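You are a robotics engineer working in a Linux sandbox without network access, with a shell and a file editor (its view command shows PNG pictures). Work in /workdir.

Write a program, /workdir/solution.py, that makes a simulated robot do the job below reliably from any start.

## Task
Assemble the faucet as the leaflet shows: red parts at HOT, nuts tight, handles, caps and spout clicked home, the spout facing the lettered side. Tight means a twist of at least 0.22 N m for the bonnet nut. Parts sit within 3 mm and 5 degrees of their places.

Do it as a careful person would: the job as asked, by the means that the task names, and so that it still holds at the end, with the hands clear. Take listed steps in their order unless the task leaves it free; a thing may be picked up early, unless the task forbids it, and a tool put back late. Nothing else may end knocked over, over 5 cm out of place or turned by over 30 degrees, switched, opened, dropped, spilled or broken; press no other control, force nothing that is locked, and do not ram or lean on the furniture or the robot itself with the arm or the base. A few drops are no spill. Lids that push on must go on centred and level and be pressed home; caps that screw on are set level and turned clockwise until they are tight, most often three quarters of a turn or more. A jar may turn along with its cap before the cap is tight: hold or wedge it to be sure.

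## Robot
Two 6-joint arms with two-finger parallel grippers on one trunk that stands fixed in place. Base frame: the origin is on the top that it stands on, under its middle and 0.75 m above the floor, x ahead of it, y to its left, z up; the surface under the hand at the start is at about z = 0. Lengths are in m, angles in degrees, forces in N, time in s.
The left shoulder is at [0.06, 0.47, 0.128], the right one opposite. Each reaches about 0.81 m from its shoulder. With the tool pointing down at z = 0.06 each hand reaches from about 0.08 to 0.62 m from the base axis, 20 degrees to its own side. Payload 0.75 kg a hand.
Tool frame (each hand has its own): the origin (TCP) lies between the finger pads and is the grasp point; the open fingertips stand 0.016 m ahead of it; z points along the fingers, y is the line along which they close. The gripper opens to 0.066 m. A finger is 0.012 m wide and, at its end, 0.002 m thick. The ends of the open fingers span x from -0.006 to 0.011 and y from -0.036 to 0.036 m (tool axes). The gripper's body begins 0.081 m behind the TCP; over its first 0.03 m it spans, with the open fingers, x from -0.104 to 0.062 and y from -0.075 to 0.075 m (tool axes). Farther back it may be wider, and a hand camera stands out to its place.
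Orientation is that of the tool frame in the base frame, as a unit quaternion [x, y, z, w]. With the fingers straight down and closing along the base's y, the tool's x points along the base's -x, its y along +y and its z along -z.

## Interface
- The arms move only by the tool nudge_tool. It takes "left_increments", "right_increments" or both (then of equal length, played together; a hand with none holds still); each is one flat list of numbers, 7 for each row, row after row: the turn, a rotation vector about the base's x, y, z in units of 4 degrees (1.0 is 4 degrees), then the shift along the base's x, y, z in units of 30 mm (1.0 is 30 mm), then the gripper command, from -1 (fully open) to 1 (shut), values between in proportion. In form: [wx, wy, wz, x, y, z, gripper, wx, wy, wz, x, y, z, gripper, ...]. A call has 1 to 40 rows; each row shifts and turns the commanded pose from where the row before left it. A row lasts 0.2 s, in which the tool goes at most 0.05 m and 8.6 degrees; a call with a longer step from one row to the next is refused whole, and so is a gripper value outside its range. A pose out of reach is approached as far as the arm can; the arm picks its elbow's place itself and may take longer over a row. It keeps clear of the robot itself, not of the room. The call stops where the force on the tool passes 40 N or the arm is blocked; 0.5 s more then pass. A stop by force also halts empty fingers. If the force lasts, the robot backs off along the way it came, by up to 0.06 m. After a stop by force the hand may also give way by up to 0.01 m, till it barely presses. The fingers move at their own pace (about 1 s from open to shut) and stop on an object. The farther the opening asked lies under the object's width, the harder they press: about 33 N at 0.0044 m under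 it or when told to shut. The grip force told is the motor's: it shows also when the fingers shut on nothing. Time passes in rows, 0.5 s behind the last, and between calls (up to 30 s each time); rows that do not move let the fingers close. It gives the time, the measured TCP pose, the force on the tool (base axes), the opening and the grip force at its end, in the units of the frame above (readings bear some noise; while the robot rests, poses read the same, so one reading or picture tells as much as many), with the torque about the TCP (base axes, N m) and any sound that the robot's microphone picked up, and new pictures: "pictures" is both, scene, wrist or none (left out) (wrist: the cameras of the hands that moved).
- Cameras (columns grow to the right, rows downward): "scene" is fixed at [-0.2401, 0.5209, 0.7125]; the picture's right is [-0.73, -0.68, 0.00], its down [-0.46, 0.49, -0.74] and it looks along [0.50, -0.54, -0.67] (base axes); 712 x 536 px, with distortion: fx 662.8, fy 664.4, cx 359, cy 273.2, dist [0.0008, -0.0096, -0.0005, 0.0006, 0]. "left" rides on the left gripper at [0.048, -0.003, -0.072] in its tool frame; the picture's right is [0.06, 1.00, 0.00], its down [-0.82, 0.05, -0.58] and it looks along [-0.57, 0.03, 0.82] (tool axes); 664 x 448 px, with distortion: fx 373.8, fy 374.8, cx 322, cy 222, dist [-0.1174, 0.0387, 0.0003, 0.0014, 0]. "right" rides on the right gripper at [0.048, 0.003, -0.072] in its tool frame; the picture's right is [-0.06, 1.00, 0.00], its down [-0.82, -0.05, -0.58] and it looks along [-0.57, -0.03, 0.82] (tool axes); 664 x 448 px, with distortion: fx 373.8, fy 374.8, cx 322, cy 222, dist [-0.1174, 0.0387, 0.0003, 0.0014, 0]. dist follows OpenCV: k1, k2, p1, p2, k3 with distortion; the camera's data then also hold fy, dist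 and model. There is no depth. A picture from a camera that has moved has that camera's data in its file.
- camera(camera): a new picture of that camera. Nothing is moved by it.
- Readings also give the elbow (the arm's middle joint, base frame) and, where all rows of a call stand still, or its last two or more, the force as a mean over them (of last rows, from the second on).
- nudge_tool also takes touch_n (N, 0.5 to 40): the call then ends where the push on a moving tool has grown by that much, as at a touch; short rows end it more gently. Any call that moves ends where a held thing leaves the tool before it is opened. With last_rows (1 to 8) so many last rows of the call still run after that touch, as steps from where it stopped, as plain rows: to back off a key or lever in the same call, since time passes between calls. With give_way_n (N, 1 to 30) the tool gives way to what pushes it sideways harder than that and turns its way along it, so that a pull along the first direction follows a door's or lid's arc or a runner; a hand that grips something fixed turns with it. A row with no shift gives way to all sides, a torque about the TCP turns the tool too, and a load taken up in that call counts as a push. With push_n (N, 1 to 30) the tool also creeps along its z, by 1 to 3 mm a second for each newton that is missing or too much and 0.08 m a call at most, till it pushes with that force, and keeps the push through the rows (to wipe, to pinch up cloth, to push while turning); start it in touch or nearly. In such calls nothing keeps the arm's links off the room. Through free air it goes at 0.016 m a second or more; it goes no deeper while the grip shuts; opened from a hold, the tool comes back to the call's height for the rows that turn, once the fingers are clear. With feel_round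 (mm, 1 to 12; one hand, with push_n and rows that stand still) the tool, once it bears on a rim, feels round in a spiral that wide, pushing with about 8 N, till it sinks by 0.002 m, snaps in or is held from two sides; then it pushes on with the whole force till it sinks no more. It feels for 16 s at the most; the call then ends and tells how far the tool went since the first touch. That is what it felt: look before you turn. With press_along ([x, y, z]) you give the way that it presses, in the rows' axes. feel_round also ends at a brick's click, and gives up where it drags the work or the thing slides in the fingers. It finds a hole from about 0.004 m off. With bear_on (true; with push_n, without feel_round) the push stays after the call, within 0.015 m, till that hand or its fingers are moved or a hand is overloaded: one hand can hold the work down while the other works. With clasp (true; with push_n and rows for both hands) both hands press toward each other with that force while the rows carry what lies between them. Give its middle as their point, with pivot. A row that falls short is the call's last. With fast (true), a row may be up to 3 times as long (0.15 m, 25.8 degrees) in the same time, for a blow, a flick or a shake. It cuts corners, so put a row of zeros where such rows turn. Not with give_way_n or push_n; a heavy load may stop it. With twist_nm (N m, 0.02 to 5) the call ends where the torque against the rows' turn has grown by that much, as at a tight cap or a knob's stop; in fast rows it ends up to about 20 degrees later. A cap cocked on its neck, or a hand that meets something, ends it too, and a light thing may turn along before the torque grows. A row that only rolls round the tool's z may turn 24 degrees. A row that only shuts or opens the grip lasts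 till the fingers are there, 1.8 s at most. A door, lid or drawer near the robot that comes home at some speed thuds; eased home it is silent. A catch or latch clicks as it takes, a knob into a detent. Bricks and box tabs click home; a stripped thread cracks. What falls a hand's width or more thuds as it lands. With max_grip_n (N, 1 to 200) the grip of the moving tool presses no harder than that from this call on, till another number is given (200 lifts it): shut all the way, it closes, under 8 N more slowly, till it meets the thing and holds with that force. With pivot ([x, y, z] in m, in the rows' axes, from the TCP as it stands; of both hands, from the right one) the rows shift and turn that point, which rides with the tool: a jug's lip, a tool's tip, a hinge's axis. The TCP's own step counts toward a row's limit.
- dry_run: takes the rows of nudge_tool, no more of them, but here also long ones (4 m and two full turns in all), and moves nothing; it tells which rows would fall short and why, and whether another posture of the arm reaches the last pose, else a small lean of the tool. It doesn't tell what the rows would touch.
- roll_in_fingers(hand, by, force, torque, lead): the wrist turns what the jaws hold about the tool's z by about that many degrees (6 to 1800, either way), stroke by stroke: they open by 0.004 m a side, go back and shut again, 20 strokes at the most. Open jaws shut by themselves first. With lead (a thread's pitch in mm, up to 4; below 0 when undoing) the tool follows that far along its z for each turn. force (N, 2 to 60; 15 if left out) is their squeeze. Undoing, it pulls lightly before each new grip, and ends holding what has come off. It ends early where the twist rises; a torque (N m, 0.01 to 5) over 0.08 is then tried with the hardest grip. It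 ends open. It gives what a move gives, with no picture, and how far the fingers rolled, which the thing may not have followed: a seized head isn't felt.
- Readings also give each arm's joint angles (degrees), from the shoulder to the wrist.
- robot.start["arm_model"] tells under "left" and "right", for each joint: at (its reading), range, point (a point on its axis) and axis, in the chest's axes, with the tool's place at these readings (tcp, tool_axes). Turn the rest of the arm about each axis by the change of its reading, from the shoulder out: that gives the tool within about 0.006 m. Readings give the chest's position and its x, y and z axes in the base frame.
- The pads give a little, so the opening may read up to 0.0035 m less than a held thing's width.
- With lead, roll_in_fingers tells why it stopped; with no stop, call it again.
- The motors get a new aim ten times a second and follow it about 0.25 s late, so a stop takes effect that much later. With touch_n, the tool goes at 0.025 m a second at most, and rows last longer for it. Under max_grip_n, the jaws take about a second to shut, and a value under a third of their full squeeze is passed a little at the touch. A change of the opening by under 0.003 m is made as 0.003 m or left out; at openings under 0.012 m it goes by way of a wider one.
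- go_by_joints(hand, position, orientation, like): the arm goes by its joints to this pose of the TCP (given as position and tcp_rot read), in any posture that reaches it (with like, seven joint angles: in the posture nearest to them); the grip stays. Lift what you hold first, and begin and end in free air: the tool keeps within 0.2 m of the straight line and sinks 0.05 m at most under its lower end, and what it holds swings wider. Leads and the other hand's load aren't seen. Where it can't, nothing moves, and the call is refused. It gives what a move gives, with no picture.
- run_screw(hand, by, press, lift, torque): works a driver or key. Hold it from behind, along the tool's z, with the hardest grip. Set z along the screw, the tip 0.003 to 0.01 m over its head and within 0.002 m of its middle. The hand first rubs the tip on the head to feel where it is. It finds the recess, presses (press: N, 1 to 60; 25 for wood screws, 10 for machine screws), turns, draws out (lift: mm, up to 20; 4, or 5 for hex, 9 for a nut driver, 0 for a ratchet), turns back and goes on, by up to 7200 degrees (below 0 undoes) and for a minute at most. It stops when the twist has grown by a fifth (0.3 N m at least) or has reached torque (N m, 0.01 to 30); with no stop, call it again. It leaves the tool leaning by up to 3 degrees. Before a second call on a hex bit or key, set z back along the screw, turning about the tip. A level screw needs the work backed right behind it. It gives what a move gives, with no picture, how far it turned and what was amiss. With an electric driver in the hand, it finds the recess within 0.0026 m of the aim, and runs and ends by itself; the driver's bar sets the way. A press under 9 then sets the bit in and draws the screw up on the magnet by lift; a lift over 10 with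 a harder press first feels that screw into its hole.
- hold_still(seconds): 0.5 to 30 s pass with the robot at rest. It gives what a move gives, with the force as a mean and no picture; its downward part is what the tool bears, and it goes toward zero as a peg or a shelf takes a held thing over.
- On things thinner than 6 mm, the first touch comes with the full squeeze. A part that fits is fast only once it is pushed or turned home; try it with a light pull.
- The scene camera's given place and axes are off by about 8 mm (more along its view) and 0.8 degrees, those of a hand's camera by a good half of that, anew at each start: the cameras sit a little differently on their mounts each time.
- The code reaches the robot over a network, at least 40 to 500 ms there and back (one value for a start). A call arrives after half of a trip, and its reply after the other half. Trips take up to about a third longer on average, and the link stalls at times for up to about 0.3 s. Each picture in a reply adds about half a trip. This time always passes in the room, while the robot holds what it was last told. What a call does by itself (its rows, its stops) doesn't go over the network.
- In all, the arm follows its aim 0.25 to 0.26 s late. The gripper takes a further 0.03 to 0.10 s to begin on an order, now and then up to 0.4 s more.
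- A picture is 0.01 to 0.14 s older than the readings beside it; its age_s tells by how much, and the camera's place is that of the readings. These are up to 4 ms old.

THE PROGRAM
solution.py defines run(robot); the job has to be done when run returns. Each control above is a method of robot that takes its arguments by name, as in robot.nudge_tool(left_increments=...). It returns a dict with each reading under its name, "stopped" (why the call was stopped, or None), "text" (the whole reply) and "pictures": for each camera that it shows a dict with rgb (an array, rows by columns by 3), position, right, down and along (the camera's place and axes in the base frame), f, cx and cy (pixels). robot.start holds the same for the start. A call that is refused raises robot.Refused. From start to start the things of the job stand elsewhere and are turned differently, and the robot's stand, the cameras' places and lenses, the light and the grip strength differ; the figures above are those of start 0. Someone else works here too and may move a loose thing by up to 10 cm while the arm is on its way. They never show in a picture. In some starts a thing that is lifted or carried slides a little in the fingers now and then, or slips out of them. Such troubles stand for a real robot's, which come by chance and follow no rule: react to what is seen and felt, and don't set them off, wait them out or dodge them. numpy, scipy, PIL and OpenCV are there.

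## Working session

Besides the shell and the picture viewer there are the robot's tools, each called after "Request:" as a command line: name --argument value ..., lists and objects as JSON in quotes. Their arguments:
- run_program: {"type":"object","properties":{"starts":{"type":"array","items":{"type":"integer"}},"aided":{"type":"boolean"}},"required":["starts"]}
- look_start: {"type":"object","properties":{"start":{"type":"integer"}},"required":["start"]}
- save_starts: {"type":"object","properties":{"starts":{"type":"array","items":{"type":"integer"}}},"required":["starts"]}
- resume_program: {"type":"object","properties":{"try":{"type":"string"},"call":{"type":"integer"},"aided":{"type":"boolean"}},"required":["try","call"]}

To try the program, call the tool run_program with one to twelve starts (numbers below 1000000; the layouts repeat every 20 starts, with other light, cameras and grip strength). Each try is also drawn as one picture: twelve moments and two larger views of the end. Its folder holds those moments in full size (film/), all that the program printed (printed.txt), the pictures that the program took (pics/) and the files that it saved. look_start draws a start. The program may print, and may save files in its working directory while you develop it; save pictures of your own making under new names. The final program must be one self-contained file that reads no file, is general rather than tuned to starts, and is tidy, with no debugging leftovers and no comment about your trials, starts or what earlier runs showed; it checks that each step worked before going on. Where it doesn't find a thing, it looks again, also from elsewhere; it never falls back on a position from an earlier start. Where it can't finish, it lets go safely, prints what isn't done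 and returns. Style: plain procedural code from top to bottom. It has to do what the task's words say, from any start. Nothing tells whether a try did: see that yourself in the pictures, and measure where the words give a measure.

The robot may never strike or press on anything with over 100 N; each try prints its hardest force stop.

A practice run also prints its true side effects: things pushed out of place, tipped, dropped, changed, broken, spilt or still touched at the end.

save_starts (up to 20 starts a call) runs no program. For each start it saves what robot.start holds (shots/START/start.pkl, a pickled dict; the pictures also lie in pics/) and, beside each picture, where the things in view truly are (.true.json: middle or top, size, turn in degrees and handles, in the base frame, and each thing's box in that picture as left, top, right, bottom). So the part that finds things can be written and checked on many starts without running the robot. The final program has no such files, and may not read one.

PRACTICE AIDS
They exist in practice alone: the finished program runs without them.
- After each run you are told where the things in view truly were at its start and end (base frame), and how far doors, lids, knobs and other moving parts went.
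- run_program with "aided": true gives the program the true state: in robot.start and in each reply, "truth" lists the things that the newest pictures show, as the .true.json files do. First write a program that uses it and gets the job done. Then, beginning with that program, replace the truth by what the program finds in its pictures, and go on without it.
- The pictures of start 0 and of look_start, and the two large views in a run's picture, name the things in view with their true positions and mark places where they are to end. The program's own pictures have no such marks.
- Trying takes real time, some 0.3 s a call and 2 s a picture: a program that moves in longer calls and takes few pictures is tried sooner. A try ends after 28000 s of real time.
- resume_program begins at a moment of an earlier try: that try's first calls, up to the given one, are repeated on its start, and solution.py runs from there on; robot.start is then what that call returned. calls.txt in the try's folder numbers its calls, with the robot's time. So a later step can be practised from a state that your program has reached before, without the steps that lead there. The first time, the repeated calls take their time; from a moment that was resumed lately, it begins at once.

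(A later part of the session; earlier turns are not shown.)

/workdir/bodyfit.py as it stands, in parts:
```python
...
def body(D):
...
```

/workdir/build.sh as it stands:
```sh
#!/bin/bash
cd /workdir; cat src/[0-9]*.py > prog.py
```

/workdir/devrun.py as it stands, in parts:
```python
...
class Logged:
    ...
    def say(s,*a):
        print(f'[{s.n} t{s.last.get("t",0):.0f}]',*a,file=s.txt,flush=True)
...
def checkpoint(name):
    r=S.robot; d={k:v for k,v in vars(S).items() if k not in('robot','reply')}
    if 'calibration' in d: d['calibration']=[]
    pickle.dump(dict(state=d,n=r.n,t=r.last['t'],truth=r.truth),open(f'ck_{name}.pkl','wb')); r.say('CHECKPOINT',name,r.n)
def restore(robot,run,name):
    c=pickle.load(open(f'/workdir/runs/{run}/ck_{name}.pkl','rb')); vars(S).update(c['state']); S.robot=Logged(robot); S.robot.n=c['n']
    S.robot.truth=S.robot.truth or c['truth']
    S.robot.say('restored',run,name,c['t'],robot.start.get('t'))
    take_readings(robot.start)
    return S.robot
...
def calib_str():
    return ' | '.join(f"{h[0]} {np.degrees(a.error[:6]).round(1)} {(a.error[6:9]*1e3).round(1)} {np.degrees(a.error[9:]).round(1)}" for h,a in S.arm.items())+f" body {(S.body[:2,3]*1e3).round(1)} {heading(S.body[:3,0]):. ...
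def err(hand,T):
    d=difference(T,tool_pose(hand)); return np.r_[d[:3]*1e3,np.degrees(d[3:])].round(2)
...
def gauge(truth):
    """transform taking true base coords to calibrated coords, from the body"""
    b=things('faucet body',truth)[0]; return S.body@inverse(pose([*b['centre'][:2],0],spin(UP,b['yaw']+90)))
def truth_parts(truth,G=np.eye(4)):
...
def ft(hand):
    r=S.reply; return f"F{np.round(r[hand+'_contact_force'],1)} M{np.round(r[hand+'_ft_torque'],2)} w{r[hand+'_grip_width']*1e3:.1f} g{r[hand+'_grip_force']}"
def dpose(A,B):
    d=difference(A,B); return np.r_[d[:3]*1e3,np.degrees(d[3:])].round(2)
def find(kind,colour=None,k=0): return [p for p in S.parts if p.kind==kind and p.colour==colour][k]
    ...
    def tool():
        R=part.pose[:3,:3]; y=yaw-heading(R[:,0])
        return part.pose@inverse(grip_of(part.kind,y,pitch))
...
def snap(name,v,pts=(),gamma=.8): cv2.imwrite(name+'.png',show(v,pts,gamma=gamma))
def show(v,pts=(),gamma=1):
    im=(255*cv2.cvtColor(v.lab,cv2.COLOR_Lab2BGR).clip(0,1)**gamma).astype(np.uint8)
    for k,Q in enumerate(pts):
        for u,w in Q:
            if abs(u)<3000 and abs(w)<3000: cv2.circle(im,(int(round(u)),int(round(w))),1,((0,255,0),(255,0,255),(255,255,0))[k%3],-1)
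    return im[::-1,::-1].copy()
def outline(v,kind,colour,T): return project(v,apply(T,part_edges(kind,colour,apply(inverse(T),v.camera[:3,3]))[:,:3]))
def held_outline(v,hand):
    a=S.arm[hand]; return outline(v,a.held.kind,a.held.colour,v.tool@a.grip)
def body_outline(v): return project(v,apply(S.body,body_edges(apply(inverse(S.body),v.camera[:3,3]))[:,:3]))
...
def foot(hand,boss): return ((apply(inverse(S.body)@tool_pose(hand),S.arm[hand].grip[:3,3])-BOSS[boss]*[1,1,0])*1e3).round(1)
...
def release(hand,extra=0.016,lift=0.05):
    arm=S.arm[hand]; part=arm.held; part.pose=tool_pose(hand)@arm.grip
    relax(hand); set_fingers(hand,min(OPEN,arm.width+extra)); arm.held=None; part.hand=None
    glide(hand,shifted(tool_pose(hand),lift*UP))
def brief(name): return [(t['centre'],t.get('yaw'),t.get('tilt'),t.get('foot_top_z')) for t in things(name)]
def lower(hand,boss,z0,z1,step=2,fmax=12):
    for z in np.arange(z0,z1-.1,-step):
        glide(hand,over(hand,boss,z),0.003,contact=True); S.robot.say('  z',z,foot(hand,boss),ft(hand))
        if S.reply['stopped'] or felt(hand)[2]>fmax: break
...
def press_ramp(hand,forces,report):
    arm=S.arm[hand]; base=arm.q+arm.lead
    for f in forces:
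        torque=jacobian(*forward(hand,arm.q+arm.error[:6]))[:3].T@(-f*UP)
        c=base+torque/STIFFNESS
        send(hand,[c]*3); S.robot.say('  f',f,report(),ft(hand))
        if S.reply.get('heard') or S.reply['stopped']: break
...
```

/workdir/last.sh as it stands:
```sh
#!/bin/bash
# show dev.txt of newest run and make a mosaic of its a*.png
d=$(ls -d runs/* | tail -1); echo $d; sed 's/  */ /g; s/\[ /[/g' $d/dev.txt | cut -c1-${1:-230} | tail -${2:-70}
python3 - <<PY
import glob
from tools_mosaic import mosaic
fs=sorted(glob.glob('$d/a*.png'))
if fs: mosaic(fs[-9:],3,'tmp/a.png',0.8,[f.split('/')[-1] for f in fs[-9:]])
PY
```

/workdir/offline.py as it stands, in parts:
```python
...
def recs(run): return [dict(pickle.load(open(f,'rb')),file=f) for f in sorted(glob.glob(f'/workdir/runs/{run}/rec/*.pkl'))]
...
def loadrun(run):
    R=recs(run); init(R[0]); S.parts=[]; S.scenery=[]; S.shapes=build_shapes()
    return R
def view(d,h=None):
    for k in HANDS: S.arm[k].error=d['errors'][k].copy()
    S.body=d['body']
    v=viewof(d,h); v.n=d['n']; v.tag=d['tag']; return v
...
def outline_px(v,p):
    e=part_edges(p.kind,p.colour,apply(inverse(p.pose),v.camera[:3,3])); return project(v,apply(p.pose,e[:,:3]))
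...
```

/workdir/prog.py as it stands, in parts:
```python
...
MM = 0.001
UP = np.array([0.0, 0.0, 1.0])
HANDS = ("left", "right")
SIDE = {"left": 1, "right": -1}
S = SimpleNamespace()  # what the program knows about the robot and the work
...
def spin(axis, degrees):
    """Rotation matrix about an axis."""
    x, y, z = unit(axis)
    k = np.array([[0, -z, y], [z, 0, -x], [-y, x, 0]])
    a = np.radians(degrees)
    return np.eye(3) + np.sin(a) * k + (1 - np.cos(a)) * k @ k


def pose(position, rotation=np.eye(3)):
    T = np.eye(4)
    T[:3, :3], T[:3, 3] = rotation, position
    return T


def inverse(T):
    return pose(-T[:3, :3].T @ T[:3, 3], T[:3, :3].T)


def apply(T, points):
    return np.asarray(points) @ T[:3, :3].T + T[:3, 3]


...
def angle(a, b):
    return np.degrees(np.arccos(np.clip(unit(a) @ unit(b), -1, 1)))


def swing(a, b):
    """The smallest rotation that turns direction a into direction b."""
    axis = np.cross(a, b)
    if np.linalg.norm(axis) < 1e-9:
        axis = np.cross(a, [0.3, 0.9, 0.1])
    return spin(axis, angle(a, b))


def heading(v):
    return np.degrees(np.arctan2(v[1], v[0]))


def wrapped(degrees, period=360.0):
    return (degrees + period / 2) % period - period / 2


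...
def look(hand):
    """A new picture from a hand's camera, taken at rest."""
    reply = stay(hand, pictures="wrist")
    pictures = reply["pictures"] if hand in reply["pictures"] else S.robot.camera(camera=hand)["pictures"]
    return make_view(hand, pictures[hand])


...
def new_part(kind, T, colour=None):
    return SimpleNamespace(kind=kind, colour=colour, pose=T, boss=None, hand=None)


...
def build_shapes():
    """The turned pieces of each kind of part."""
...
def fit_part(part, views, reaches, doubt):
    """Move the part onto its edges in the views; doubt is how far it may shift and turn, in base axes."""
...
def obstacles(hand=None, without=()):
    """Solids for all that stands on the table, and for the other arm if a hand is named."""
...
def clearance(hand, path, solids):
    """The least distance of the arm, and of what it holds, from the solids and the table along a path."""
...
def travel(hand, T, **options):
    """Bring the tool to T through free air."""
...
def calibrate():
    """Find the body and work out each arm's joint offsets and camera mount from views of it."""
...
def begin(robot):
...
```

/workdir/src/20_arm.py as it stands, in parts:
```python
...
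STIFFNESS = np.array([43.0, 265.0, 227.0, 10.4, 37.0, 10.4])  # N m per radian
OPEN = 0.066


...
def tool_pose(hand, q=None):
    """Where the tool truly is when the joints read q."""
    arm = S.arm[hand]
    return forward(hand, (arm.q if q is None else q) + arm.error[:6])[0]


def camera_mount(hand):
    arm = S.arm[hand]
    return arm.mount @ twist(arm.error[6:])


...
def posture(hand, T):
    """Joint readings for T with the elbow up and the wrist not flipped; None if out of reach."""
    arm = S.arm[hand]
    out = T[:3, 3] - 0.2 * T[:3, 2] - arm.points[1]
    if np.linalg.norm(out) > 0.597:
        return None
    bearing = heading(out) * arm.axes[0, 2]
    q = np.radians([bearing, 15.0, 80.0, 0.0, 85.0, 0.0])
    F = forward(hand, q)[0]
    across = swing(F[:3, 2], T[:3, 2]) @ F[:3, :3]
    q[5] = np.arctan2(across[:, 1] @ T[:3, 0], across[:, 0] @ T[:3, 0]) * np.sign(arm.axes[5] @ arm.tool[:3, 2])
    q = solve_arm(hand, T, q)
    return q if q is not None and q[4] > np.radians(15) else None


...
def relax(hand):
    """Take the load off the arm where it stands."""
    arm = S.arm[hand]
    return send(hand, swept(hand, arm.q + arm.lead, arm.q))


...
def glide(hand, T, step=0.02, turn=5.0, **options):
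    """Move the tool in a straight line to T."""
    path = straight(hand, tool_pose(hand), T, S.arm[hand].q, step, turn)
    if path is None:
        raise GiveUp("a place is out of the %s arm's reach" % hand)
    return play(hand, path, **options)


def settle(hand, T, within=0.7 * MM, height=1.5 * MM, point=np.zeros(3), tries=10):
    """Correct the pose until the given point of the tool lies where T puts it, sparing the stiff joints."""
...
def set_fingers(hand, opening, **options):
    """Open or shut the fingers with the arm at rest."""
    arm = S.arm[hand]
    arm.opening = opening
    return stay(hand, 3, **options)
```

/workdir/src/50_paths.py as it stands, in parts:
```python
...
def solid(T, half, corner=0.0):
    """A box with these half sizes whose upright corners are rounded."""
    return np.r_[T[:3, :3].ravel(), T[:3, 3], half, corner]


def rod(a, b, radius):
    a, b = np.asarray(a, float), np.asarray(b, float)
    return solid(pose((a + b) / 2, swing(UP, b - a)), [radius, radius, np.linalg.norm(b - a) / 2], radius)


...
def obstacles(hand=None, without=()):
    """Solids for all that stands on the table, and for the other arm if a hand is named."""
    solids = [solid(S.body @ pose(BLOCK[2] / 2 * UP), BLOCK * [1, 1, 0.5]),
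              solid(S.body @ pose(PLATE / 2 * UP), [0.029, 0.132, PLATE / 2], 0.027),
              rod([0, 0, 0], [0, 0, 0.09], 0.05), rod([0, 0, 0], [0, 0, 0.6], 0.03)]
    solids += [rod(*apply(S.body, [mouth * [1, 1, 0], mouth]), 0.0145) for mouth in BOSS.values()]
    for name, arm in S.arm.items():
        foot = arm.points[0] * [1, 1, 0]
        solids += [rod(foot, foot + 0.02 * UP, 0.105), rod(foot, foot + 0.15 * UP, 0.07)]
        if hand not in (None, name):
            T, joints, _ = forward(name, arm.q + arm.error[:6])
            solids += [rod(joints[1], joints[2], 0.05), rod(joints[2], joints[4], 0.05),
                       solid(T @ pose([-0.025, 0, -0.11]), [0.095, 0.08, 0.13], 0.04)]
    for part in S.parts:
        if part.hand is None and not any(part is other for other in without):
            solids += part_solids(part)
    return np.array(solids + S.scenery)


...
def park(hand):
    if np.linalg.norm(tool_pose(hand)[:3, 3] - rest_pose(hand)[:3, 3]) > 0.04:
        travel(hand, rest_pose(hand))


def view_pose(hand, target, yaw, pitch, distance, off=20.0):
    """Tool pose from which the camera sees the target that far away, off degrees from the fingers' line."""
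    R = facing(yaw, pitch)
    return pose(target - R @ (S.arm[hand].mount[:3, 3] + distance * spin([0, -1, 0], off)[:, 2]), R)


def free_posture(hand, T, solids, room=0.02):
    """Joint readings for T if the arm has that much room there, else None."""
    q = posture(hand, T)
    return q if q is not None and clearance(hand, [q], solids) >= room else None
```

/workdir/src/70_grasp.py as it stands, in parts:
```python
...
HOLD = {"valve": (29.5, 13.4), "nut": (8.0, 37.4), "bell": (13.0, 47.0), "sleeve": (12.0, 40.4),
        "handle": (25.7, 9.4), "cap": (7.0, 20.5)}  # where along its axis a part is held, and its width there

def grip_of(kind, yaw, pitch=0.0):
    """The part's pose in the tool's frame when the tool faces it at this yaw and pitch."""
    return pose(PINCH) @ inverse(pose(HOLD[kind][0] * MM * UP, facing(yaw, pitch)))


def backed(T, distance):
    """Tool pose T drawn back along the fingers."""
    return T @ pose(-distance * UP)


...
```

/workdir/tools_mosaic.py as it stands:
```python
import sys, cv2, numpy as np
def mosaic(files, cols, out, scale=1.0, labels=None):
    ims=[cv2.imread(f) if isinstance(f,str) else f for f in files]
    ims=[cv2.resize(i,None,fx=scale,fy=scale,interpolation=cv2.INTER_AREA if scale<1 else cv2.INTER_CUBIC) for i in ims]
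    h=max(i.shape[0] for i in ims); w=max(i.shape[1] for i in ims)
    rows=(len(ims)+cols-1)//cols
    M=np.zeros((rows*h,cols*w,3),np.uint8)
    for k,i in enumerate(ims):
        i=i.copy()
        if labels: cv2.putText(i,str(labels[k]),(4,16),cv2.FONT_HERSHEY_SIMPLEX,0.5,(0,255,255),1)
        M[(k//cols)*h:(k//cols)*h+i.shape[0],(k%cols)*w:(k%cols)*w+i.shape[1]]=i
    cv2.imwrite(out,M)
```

```bash
cd /workdir && cat > tmp/t.py <<'EOF'
from offline import *
from devrun import gauge,dpose
import prog
G=[]
for run,extra in (('006_start0','020_start0'),('006_start6',None)):
    R=loadrun(run); ds=[d for d in R if d['tag']=='gooseneck spout']
    if extra: ds+=[d for d in recs(extra) if d['n']>=407]
    vs=[view(d) for d in ds]
    tr=[t for d in R for t in d.get('truth',[]) if t['name'] in('gooseneck spout','faucet body')]
    p=truth_parts(tr,gauge(tr))[0]; p.pose=p.pose@pose([0,0,0.095])@pose([0,0,0],spin([0,1,0],3))@pose([0,0,-0.095]); p.views=vs; T0=p.pose
    s=fit_part(p,vs,(20,14,9,5,3,3),[.005,.005,.003,.03,.03,.05]); print(s,dpose(T0,p.pose),p.pose[:3,3]*1e3,p.pose[:3,2],heading(p.pose[:3,0]))
    G.append(p)
ims=[]
for v in G[0].views[3:9]: ims.append(show(v,[outline_px(v,G[0])],1,gamma=.8))
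cv2.imwrite('tmp/b.png',np.vstack([np.hstack(ims[:3]),np.hstack(ims[3:])]))
EOF
python3 - < tmp/t.py
```

```text
0.5850925980189959 [-1.52 -2.58  0.75 -0.68 -0.6   0.14] [ 389.74 -228.09    9.88] [-0.01 -0.04  1.  ] -89.12477066914914
0.5173291455631825 [-1.7  -2.18 -2.88 -0.63  0.63  0.44] [ 447.24 -220.61    6.25] [ 0.01 -0.04  1.  ] -92.20942824062844
```

View /workdir/tmp/b.png

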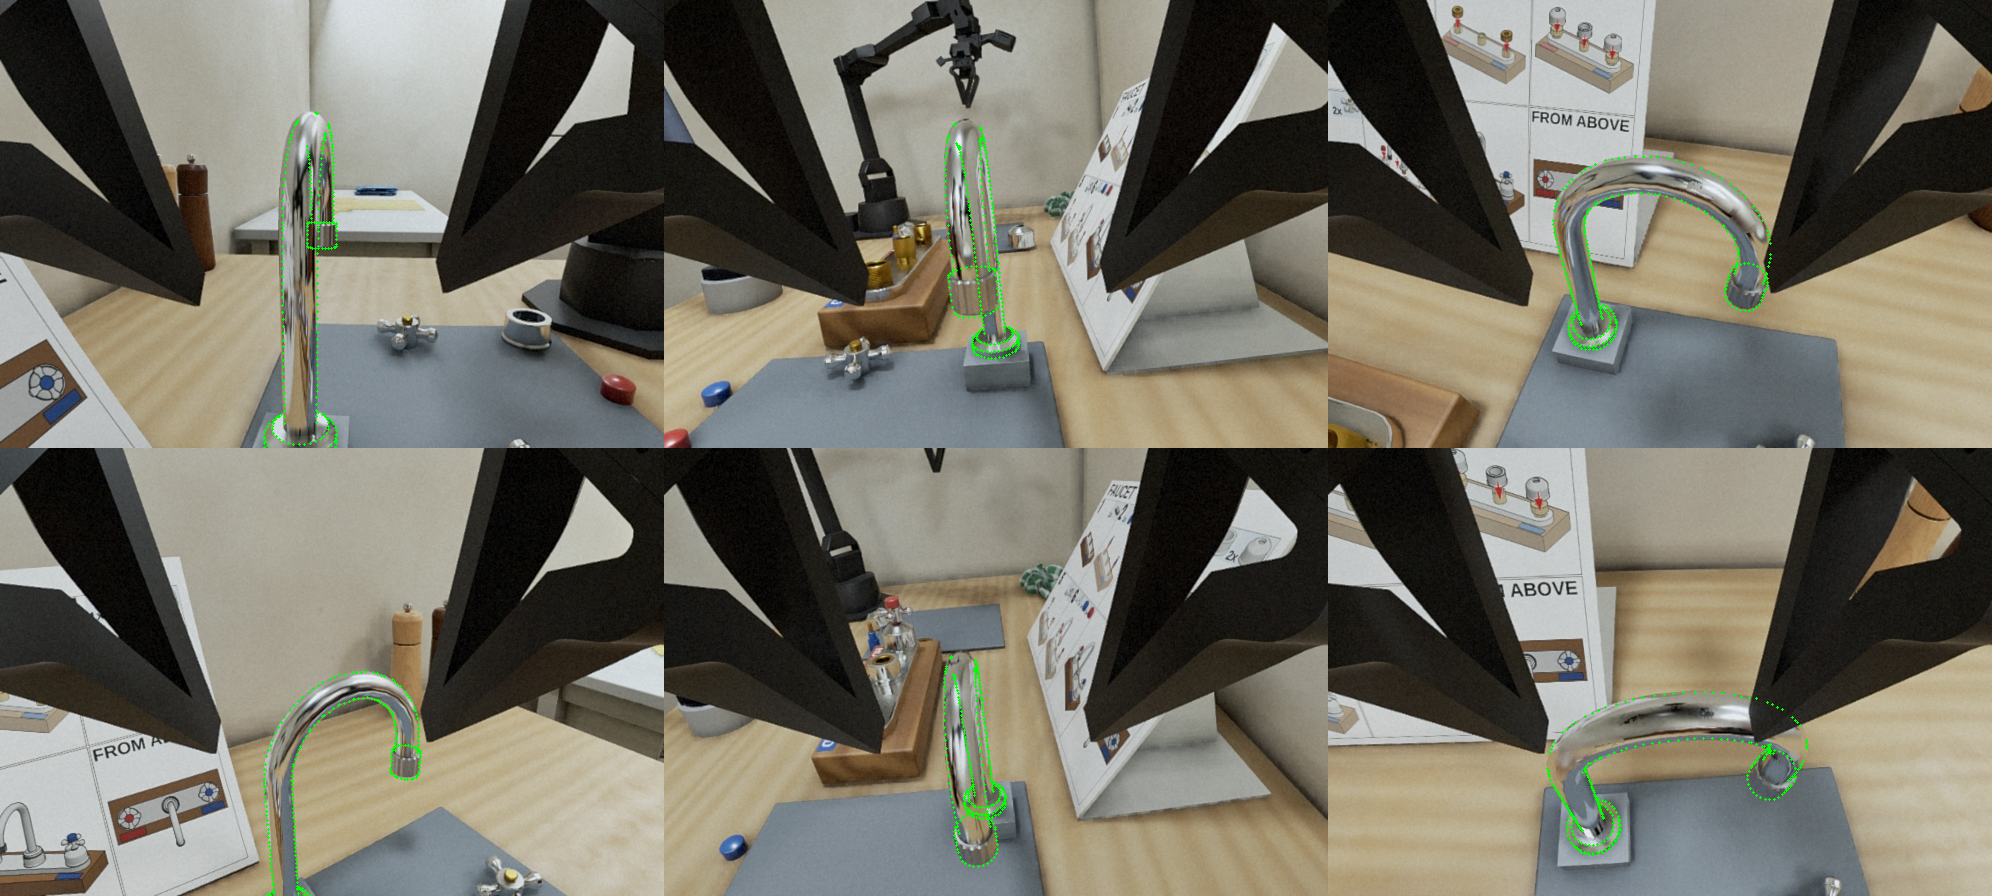

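```bash
cd /workdir
sed -i 's/"cap": (7.0, 20.5)}/"cap": (7.0, 20.5), "spout": (125.0, 16.0)}/' src/70_grasp.py; ./build.sh
cat > solution.py <<'EOF'
import sys; sys.path.insert(0,'/workdir')
from devrun import *
def run(robot):
    r=restore(robot,'020_start0','spoutseen'); S.shapes=build_shapes(); say=r.say
    hand='right'; arm=S.arm[hand]; part=find('spout')
    part.pose=pose([0.38974,-0.22809,0.00988],swing(UP,[-0.01,-0.042,1])@spin(UP,-89.1))
    arm.opening=0.04
    T=part.pose@inverse(grip_of('spout',0,0)); say(clearance(hand,[posture(hand,T)],obstacles(hand,[part])))
    travel(hand,backed(T,0.08)); v=look(hand); snap('a1',v,[outline(v,'spout',None,part.pose)])
    glide(hand,backed(T,0.003),0.01); say(settle(hand,T,1*MM,2*MM),err(hand,T)); v=look(hand); snap('a2',v,[outline(v,'spout',None,part.pose)])
    set_fingers(hand,0); say(' shut',err(hand,T),ft(hand))
    arm.held=part; part.hand=hand; G=inverse(tool_pose(hand))@part.pose; arm.grip=G
    glide(hand,backed(T,0.04),0.008); v=look(hand); say(ft(hand))
    inner=SimpleNamespace(**vars(v)); inner.camera=camera_mount(hand); p=new_part('spout',arm.grip)
    s=fit_part(p,[inner],(14,9,5,3,3),[4*MM,3*MM,1*MM,.02,.03,.05]); say(s,dpose(arm.grip,p.pose)); arm.grip=p.pose
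    snap('a3',v,[held_outline(v,hand)]); say(brief('gooseneck spout'))
    def at(z): return S.body@pose(z*MM*UP,spin(UP,180))@inverse(arm.grip)
    travel(hand,at(110)); v=look(hand); snap('a4',v,[held_outline(v,hand),body_outline(v)]); say(brief('gooseneck spout'))
    glide(hand,at(88),0.008); say(settle(hand,at(86),0.5*MM,2*MM,arm.grip[:3,3]),foot(hand,'middle')); checkpoint('spout')
    lower(hand,'middle',82,54,3,8); v=look(hand); snap('a5',v,[held_outline(v,hand)]); say(brief('gooseneck spout'))
    press_ramp(hand,(3,6,9,12,15,18,21),lambda:foot(hand,'middle'))
    relax(hand); say(foot(hand,'middle')); release(hand,0.024,0.08); v=look(hand); snap('a6',v); say(brief('gooseneck spout')); checkpoint('spouton')
EOF
```

```text
(no output)
```

Request:
resume_program --try "020_start0" --call 411 --aided true

```text
start 0: the program ran to its end; ended at 741 s after 42 calls; force stops 0; side effects: none; picture: runs/021_start0/film.png
truly, at the start (base frame, m): faucet body middle [0.26, -0.02, 0.04], turned -90.0 degrees; hot valve middle [0.354, 0.219, 0.035], turned -68.0 degrees; bell cover middle [0.415, 0.171, 0.026], turned -165.0 degrees; cold valve middle [0.185, 0.178, 0.035], turned 103.0 degrees; bell cover middle [0.158, 0.317, 0.024], turned -9.0 degrees; spout sleeve middle [0.206, -0.391, 0.02], turned -83.0 degrees; bonnet nut middle [0.279, 0.159, 0.016], turned 32.0 degrees; cross handle middle [0.268, -0.214, 0.021], turned 102.0 degrees; hot index cap middle [0.174, -0.305, 0.015], turned -168.0 degrees; bonnet nut middle [0.285, 0.235, 0.016], turned -23.0 degrees; cross handle middle [0.319, -0.381, 0.021], turned -112.0 degrees; cold index cap middle [0.15, -0.238, 0.007], turned 45.0 degrees; gooseneck spout middle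 [0.388, -0.277, 0.104], turned 1.0 degrees; faucet valve board middle [0.295, 0.27, 0.004], turned -90.0 degrees; faucet leaflet middle [0.565, -0.023, 0.133], turned -90.0 degrees; faucet trim board middle [0.298, -0.304, 0.015], turned -89.0 degrees
truly, at the end (base frame, m): faucet body middle [0.26, -0.02, 0.04], turned -90.0 degrees; bell cover middle [0.261, 0.081, 0.074], turned -94.0 degrees; cold valve middle [0.185, 0.178, 0.035], turned 103.0 degrees; bell cover middle [0.158, 0.317, 0.024], turned -9.0 degrees; spout sleeve middle [0.26, -0.02, 0.068], turned -141.0 degrees; bonnet nut middle [0.279, 0.159, 0.016], turned 32.0 degrees; cross handle middle [0.26, 0.082, 0.109], turned 88.0 degrees; hot index cap middle [0.26, 0.082, 0.125], turned -162.0 degrees; cross handle middle [0.319, -0.381, 0.021], turned -112.0 degrees; cold index cap middle [0.15, -0.238, 0.007], turned 45.0 degrees; gooseneck spout middle [0.214, -0.021, 0.155], turned -89.0 degrees; faucet valve board middle [0.295, 0.27, 0.004], turned -90.0 degrees; faucet leaflet middle [0.565, -0.023, 0.133], turned -90.0 degrees; faucet trim board middle [0.298, -0.304, 0.015], turned -89.0 degrees; checked towel middle [0.591, 0.454, 0.019], its own corners [[0.552, 0.556, 0.001], [0.498, 0.461, 0.001], [0.669, 0.401, 0.01], [0.672, 0.435, 0.001]], 22% lying open
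```

```bash
cd /workdir && ./last.sh 300
```

```text
runs/021_start0
[411 t681] restored 020_start0 spoutseen 680.9 680.9
[411 t681] 0.06702543551252549
[421 t694] True [0.56 0.36 -0.4 -0.05 0.45 0.05]
[423 t697] shut [1.07 -0.35 0.93 -0.15 0.15 0.09] F[0.3 0.8 1. ] M[-0.01 0.05 0.01] w16.1 g33.0
[425 t700] F[0.2 1.8 -2.7] M[0.11 -0.08 0.02] w16.1 g32.5
[425 t700] 0.6136087064232145 [1.11 0.94 0.09 0.09 -0.5 1.23]
[425 t700] [([0.388, -0.278, 0.139], 0.0, 4, [0.041, 0.238])]
[428 t712] [([0.215, -0.021, 0.202], -89.0, 4, [0.104, 0.3])]
[432 t716] True [0. 0. 87.2]
[432 t716] CHECKPOINT spout 432
[433 t717] z 82.0 [1.1 0.5 85.7] F[3. 7.5 -0.2] M[-0.03 0.01 0.02] w16.1 g33.2
[434 t719] z 79.0 [1.4 1.7 82.7] F[1.8 6.5 0.2] M[-0.09 -0.02 -0.04] w16.1 g33.6
[435 t720] z 76.0 [0.6 1.2 80. ] F[2.9 5.9 1.2] M[-0.06 -0.08 0. ] w16.1 g32.7
[436 t722] z 73.0 [-0. 0.7 77.1] F[0.9 0.8 -1.7] M[0.08 -0.09 0.05] w16.1 g32.7
[437 t723] z 70.0 [-0.8 -0.3 69.1] F[1. 3.4 -0.1] M[-0.08 0.05 -0.02] w16.1 g33.4
[438 t724] z 67.0 [-0.2 0.8 69.7] F[-0.1 -0.2 -0.5] M[-0.31 0.1 -0.06] w16.2 g33.3
[439 t725] z 64.0 [-0.2 -0. 63.9] F[1.6 3.9 -0.3] M[0.04 -0.04 0.01] w16.1 g33.2
[440 t726] z 61.0 [-0.4 -0.1 60. ] F[1.1 4.9 5.7] M[-0.06 0.06 -0.01] w16.1 g33.3
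[441 t726] z 58.0 [-0.3 -0.2 59.9] F[2.6 5.4 8. ] M[-0.15 0.1 -0.03] w16.1 g33.3
[442 t728] z 55.0 [0.1 0.7 59.8] F[0.4 3.6 10.7] M[-0.24 0.1 0. ] w16.1 g33.1
[443 t728] [([0.212, -0.021, 0.155], -89.0, 2, [0.058, 0.252])]
[444 t730] f 3 [0.2 0.8 59.6] F[1. 3.1 12.9] M[-0.01 0.07 0.02] w16.1 g32.8
[445 t731] f 6 [0.1 0.7 59.5] F[0.9 4.7 14.4] M[-0.07 0.02 0.02] w16.1 g33.2
[446 t732] f 9 [0.1 -0.2 59.5] F[1.4 2.1 13.8] M[0.19 -0.09 -0.01] w16.1 g32.6
[447 t734] f 12 [-0.3 -0.6 59.3] F[-0.2 1.1 15.9] M[0.19 -0.12 -0.02] w16.1 g33.1
[448 t735] >> nudge_tool None snap
[448 t735] f 15 [3.2 1.5 58.3] F[6.2 12.5 20. ] M[-0.01 0.02 -0.05] w16.2 g32.8
[449 t736] [3.2 1.5 58.2]
[453 t741] [([0.214, -0.021, 0.155], -89.0, 0, [0.06, 0.25])]
[453 t741] CHECKPOINT spouton 453
```

View /workdir/tmp/a.png

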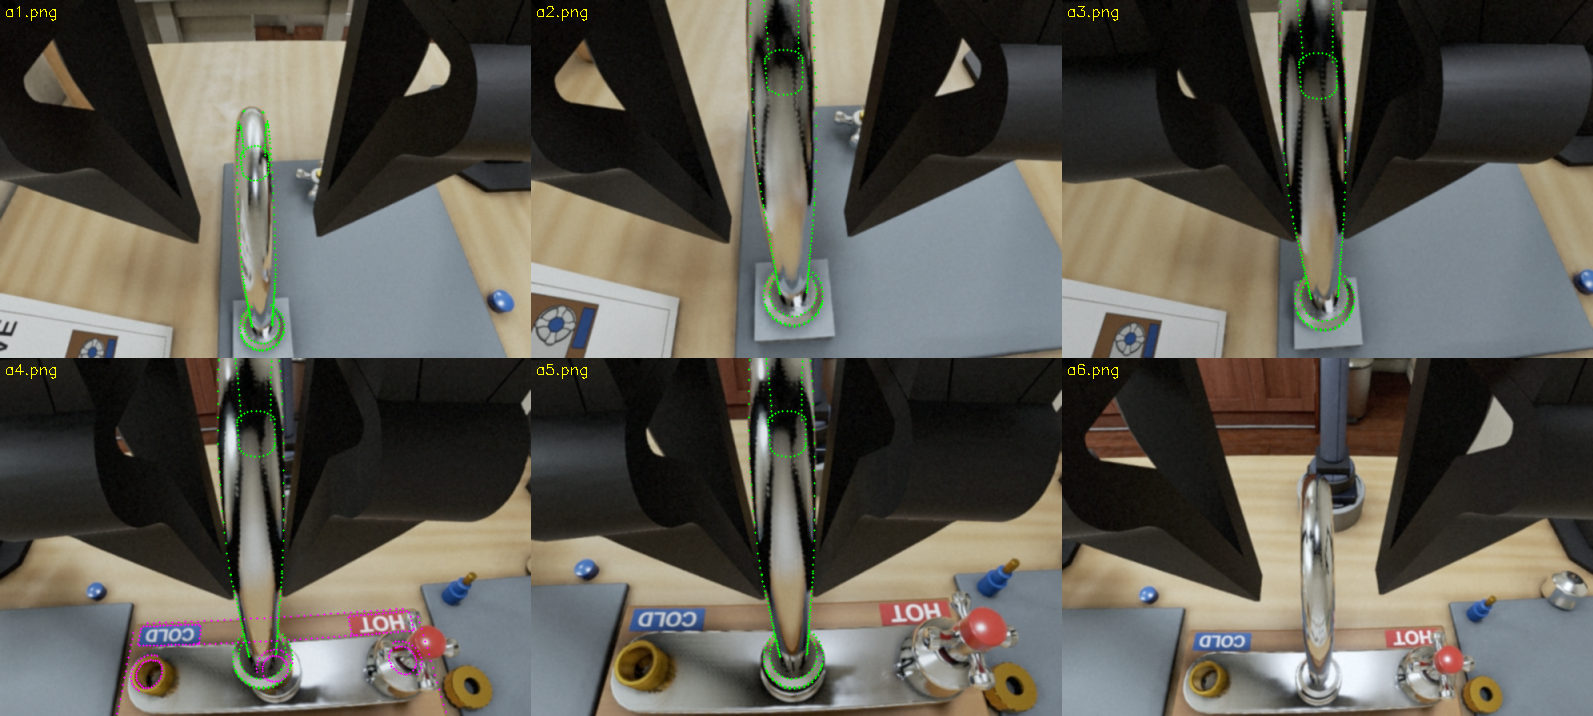

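```bash
cd /workdir
cat > tmp/t.py <<'EOF'
from devrun import *
import glob,json
for s in range(20):
    T={}
    for f in glob.glob(f'shots/{s}/pics/*.true.json'):
        for t in json.load(open(f))['things']:
            T[t['name']]=t
    b=T['faucet body']; B=inverse(pose([*b['centre'][:2],0],spin(UP,b['yaw']+90)))
    o=[]
    for n in ('faucet valve board','faucet trim board','faucet leaflet','gooseneck spout'):
        t=T.get(n)
        if t: o.append(f"{(apply(B,t['centre'])[:2]*1e3).round().astype(int)} {wrapped(t['yaw']-b['yaw']):.0f} {(np.array(t['size'])*1e3).astype(int) if s<3 else ''}")
    print(s,*o,sep=' | ')
    if s==0: S0={n:T[n]['size'] for n in T if 'size' in T[n]}
    for n in T:
        if n in S0 and T[n].get('size')!=S0[n]: print('  size differs',n,T[n].get('size'))
print({n:v for n,v in S0.items()})
EOF
python3 - < tmp/t.py | sed 's/  */ /g'; python3 - <<'EOF'
from tools_mosaic import mosaic
mosaic([f'shots/{s}/pics/000_scene.png' for s in (1,4,5,8,11,16)],3,'tmp/b.png',0.85,[str(s) for s in (1,4,5,8,11,16)])
EOF
```

```text
0 | [ 35 290] 0 [240 260 8] | [ 38 -284] 1 [240 260 30] | [305 -3] 0 [420 193 265] | [ 128 -257] 91 [ 36 129 190]
1 | [ 35 293] 0 [240 260 8] | [ 42 -293] -7 [240 260 30] | [311 35] -1 [420 193 265] | [ 134 -281] 83 [ 36 129 190]
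2 | [ 35 298] 7 [240 260 8] | [ 51 -282] -2 [240 260 30] | [307 25] -1 [420 193 265] | [ 142 -262] 88 [ 36 129 190]
3 | [ 22 300] 5 | [ 48 -288] 0 | [315 22] -2 | [ 137 -263] 90 
4 | [ 51 283] -6 | [ 2 -322] 1 | [289 -33] -6 | [ 92 -296] 91 
5 | [-21 299] 0 | [ 52 -298] 5 | [270 145] 9 | [ 141 -266] 95 
6 | [ 28 294] 1 | [ 26 -323] -4 | [280 -10] -1 | [ 118 -304] 86 
7 | [ 23 312] -14 | [ 28 -297] 0 | [306 99] -2 | [ 118 -272] 90 
8 | [ 35 290] 0 | [ 55 -302] -3 | [304 -52] 0 | [ 146 -282] 87 
9 | [ 35 290] 0 | [ 33 -295] -4 | [302 -33] 3 | [ 124 -277] 86 
10 | [ 32 278] 1 | [ 40 -286] 2 | [292 -91] 1 | [ 129 -258] 92 
11 | [ 28 294] 3 | [ 35 -290] 0 | [304 72] -1 | [ 125 -265] 90 
12 | [ 35 290] 0 | [ 21 -288] 1 | [293 74] -2 | [ 110 -262] 91 
13 | [ 36 314] -2 | [ 44 -286] -1 | [297 97] -2 | [ 134 -263] 89 
14 | [ 30 294] 2 | [ 46 -298] 0 | [309 11] -2 | [ 136 -274] 90 
15 | [ 35 290] 0 | [ 41 -305] -3 | [322 -49] 0 | [ 132 -286] 87 
16 | [ -2 278] 3 | [ 33 -309] 7 | [287 40] 4 | [ 119 -273] 97 
17 | [ 39 304] -3 | [ 12 -296] -1 | [304 -49] 3 | [ 102 -274] 89 
18 | [ 47 294] 5 | [ 30 -289] -2 | [305 0] 0 | [ 121 -267] 88 
19 | [ 35 290] 0 | [ 36 -296] 0 | [ 126 -271] 90 
{'faucet body': [0.28, 0.11, 0.08], 'hot valve': [0.02, 0.02, 0.054], 'bell cover': [0.049, 0.049, 0.035], 'cold valve': [0.02, 0.02, 0.054], 'spout sleeve': [0.042, 0.042, 0.024], 'bonnet nut': [0.038, 0.038, 0.016], 'cross handle': [0.056, 0.056, 0.026], 'hot index cap': [0.021, 0.021, 0.014], 'cold index cap': [0.021, 0.021, 0.014], 'gooseneck spout': [0.036, 0.129, 0.19], 'faucet valve board': [0.24, 0.26, 0.008], 'faucet leaflet': [0.42, 0.193, 0.265], 'faucet trim board': [0.24, 0.26, 0.03]}
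```

View /workdir/tmp/b.png

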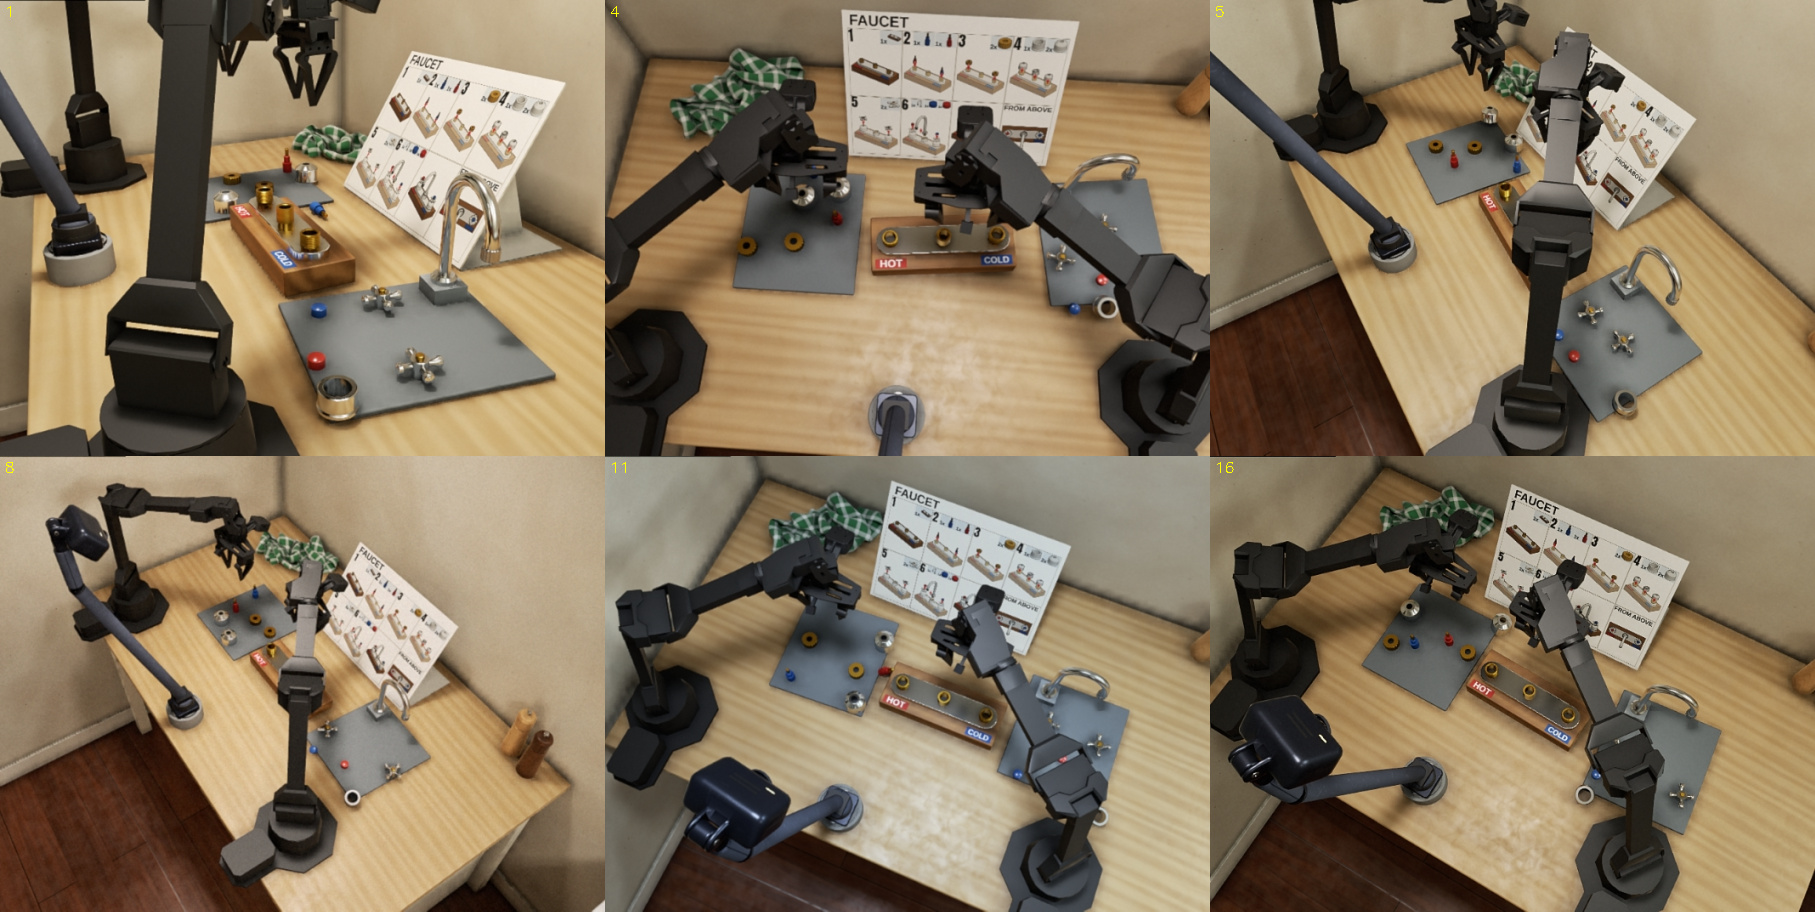

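```bash
cd /workdir && python3 - <<'EOF'
s=open('src/20_arm.py').read()
s=s.replace("""    return q if q is not None and q[4] > np.radians(15) else None
""","""    return q if q is not None and q[4] > np.radians(15) and SWIVEL[0] < q[0] < SWIVEL[1] else None
""")
s=s.replace("OPEN = 0.066\n","SWIVEL = np.radians([-58.0, 75.0])  # beyond this the first joint meets the trunk\nOPEN = 0.066\n")
open('src/20_arm.py','w').write(s)
s=open('src/50_paths.py').read()
s=s.replace("rod(foot, foot + 0.15 * UP, 0.07)]","rod(foot, foot + 0.15 * UP, 0.1)]")
s+='''def look_at(hand, target, yaw, distance, pitch=0.0, turns=(0, 25, -25, 50, -50)):
    """A picture of the target from about this direction; None if the arm has no room for one."""
    solids = obstacles(hand)
    for turn in turns:
        for lean in (0, 10, -10, 20, -20, 30, -30, 40):
            T = view_pose(hand, target, yaw + turn, pitch + lean, distance)
            if free_posture(hand, T, solids, 0.015) is not None:
                travel(hand, T)
                return look(hand)
    return None


'''
open('src/50_paths.py','w').write(s)
EOF
./build.sh
cat > solution.py <<'EOF'
import sys; sys.path.insert(0,'/workdir')
from devrun import *
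def run(robot):
    r=Logged(robot); begin(r); say=r.say
    calibrate(); say(calib_str()); checkpoint('cal')
    S.scenery=[solid(S.body@pose([0,0,0.11]),[0.5,0.6,0.11]),solid(S.body@pose([0.4,0,0.14]),[0.18,0.4,0.14])]
    r.tag='survey'
    for hand in HANDS:
        s=SIDE[hand]
        for x,y,yaw in ((-0.11,0.28,0),(0.03,0.28,0),(0.16,0.26,0),(0.03,0.13,-90),(0.03,0.27,-90),(0.02,0.41,-90)):
            v=look_at(hand,apply(S.body,[x,y*s,0]),yaw*s,0.36)
            say(hand,x,y,v and (v.tool[:3,3].round(2),round(heading(np.cross(v.tool[:3,1],UP))),round(angle(v.tool[:3,2],-UP))))
        park(hand)
    checkpoint('survey')
EOF
```

```text
(no output)
```

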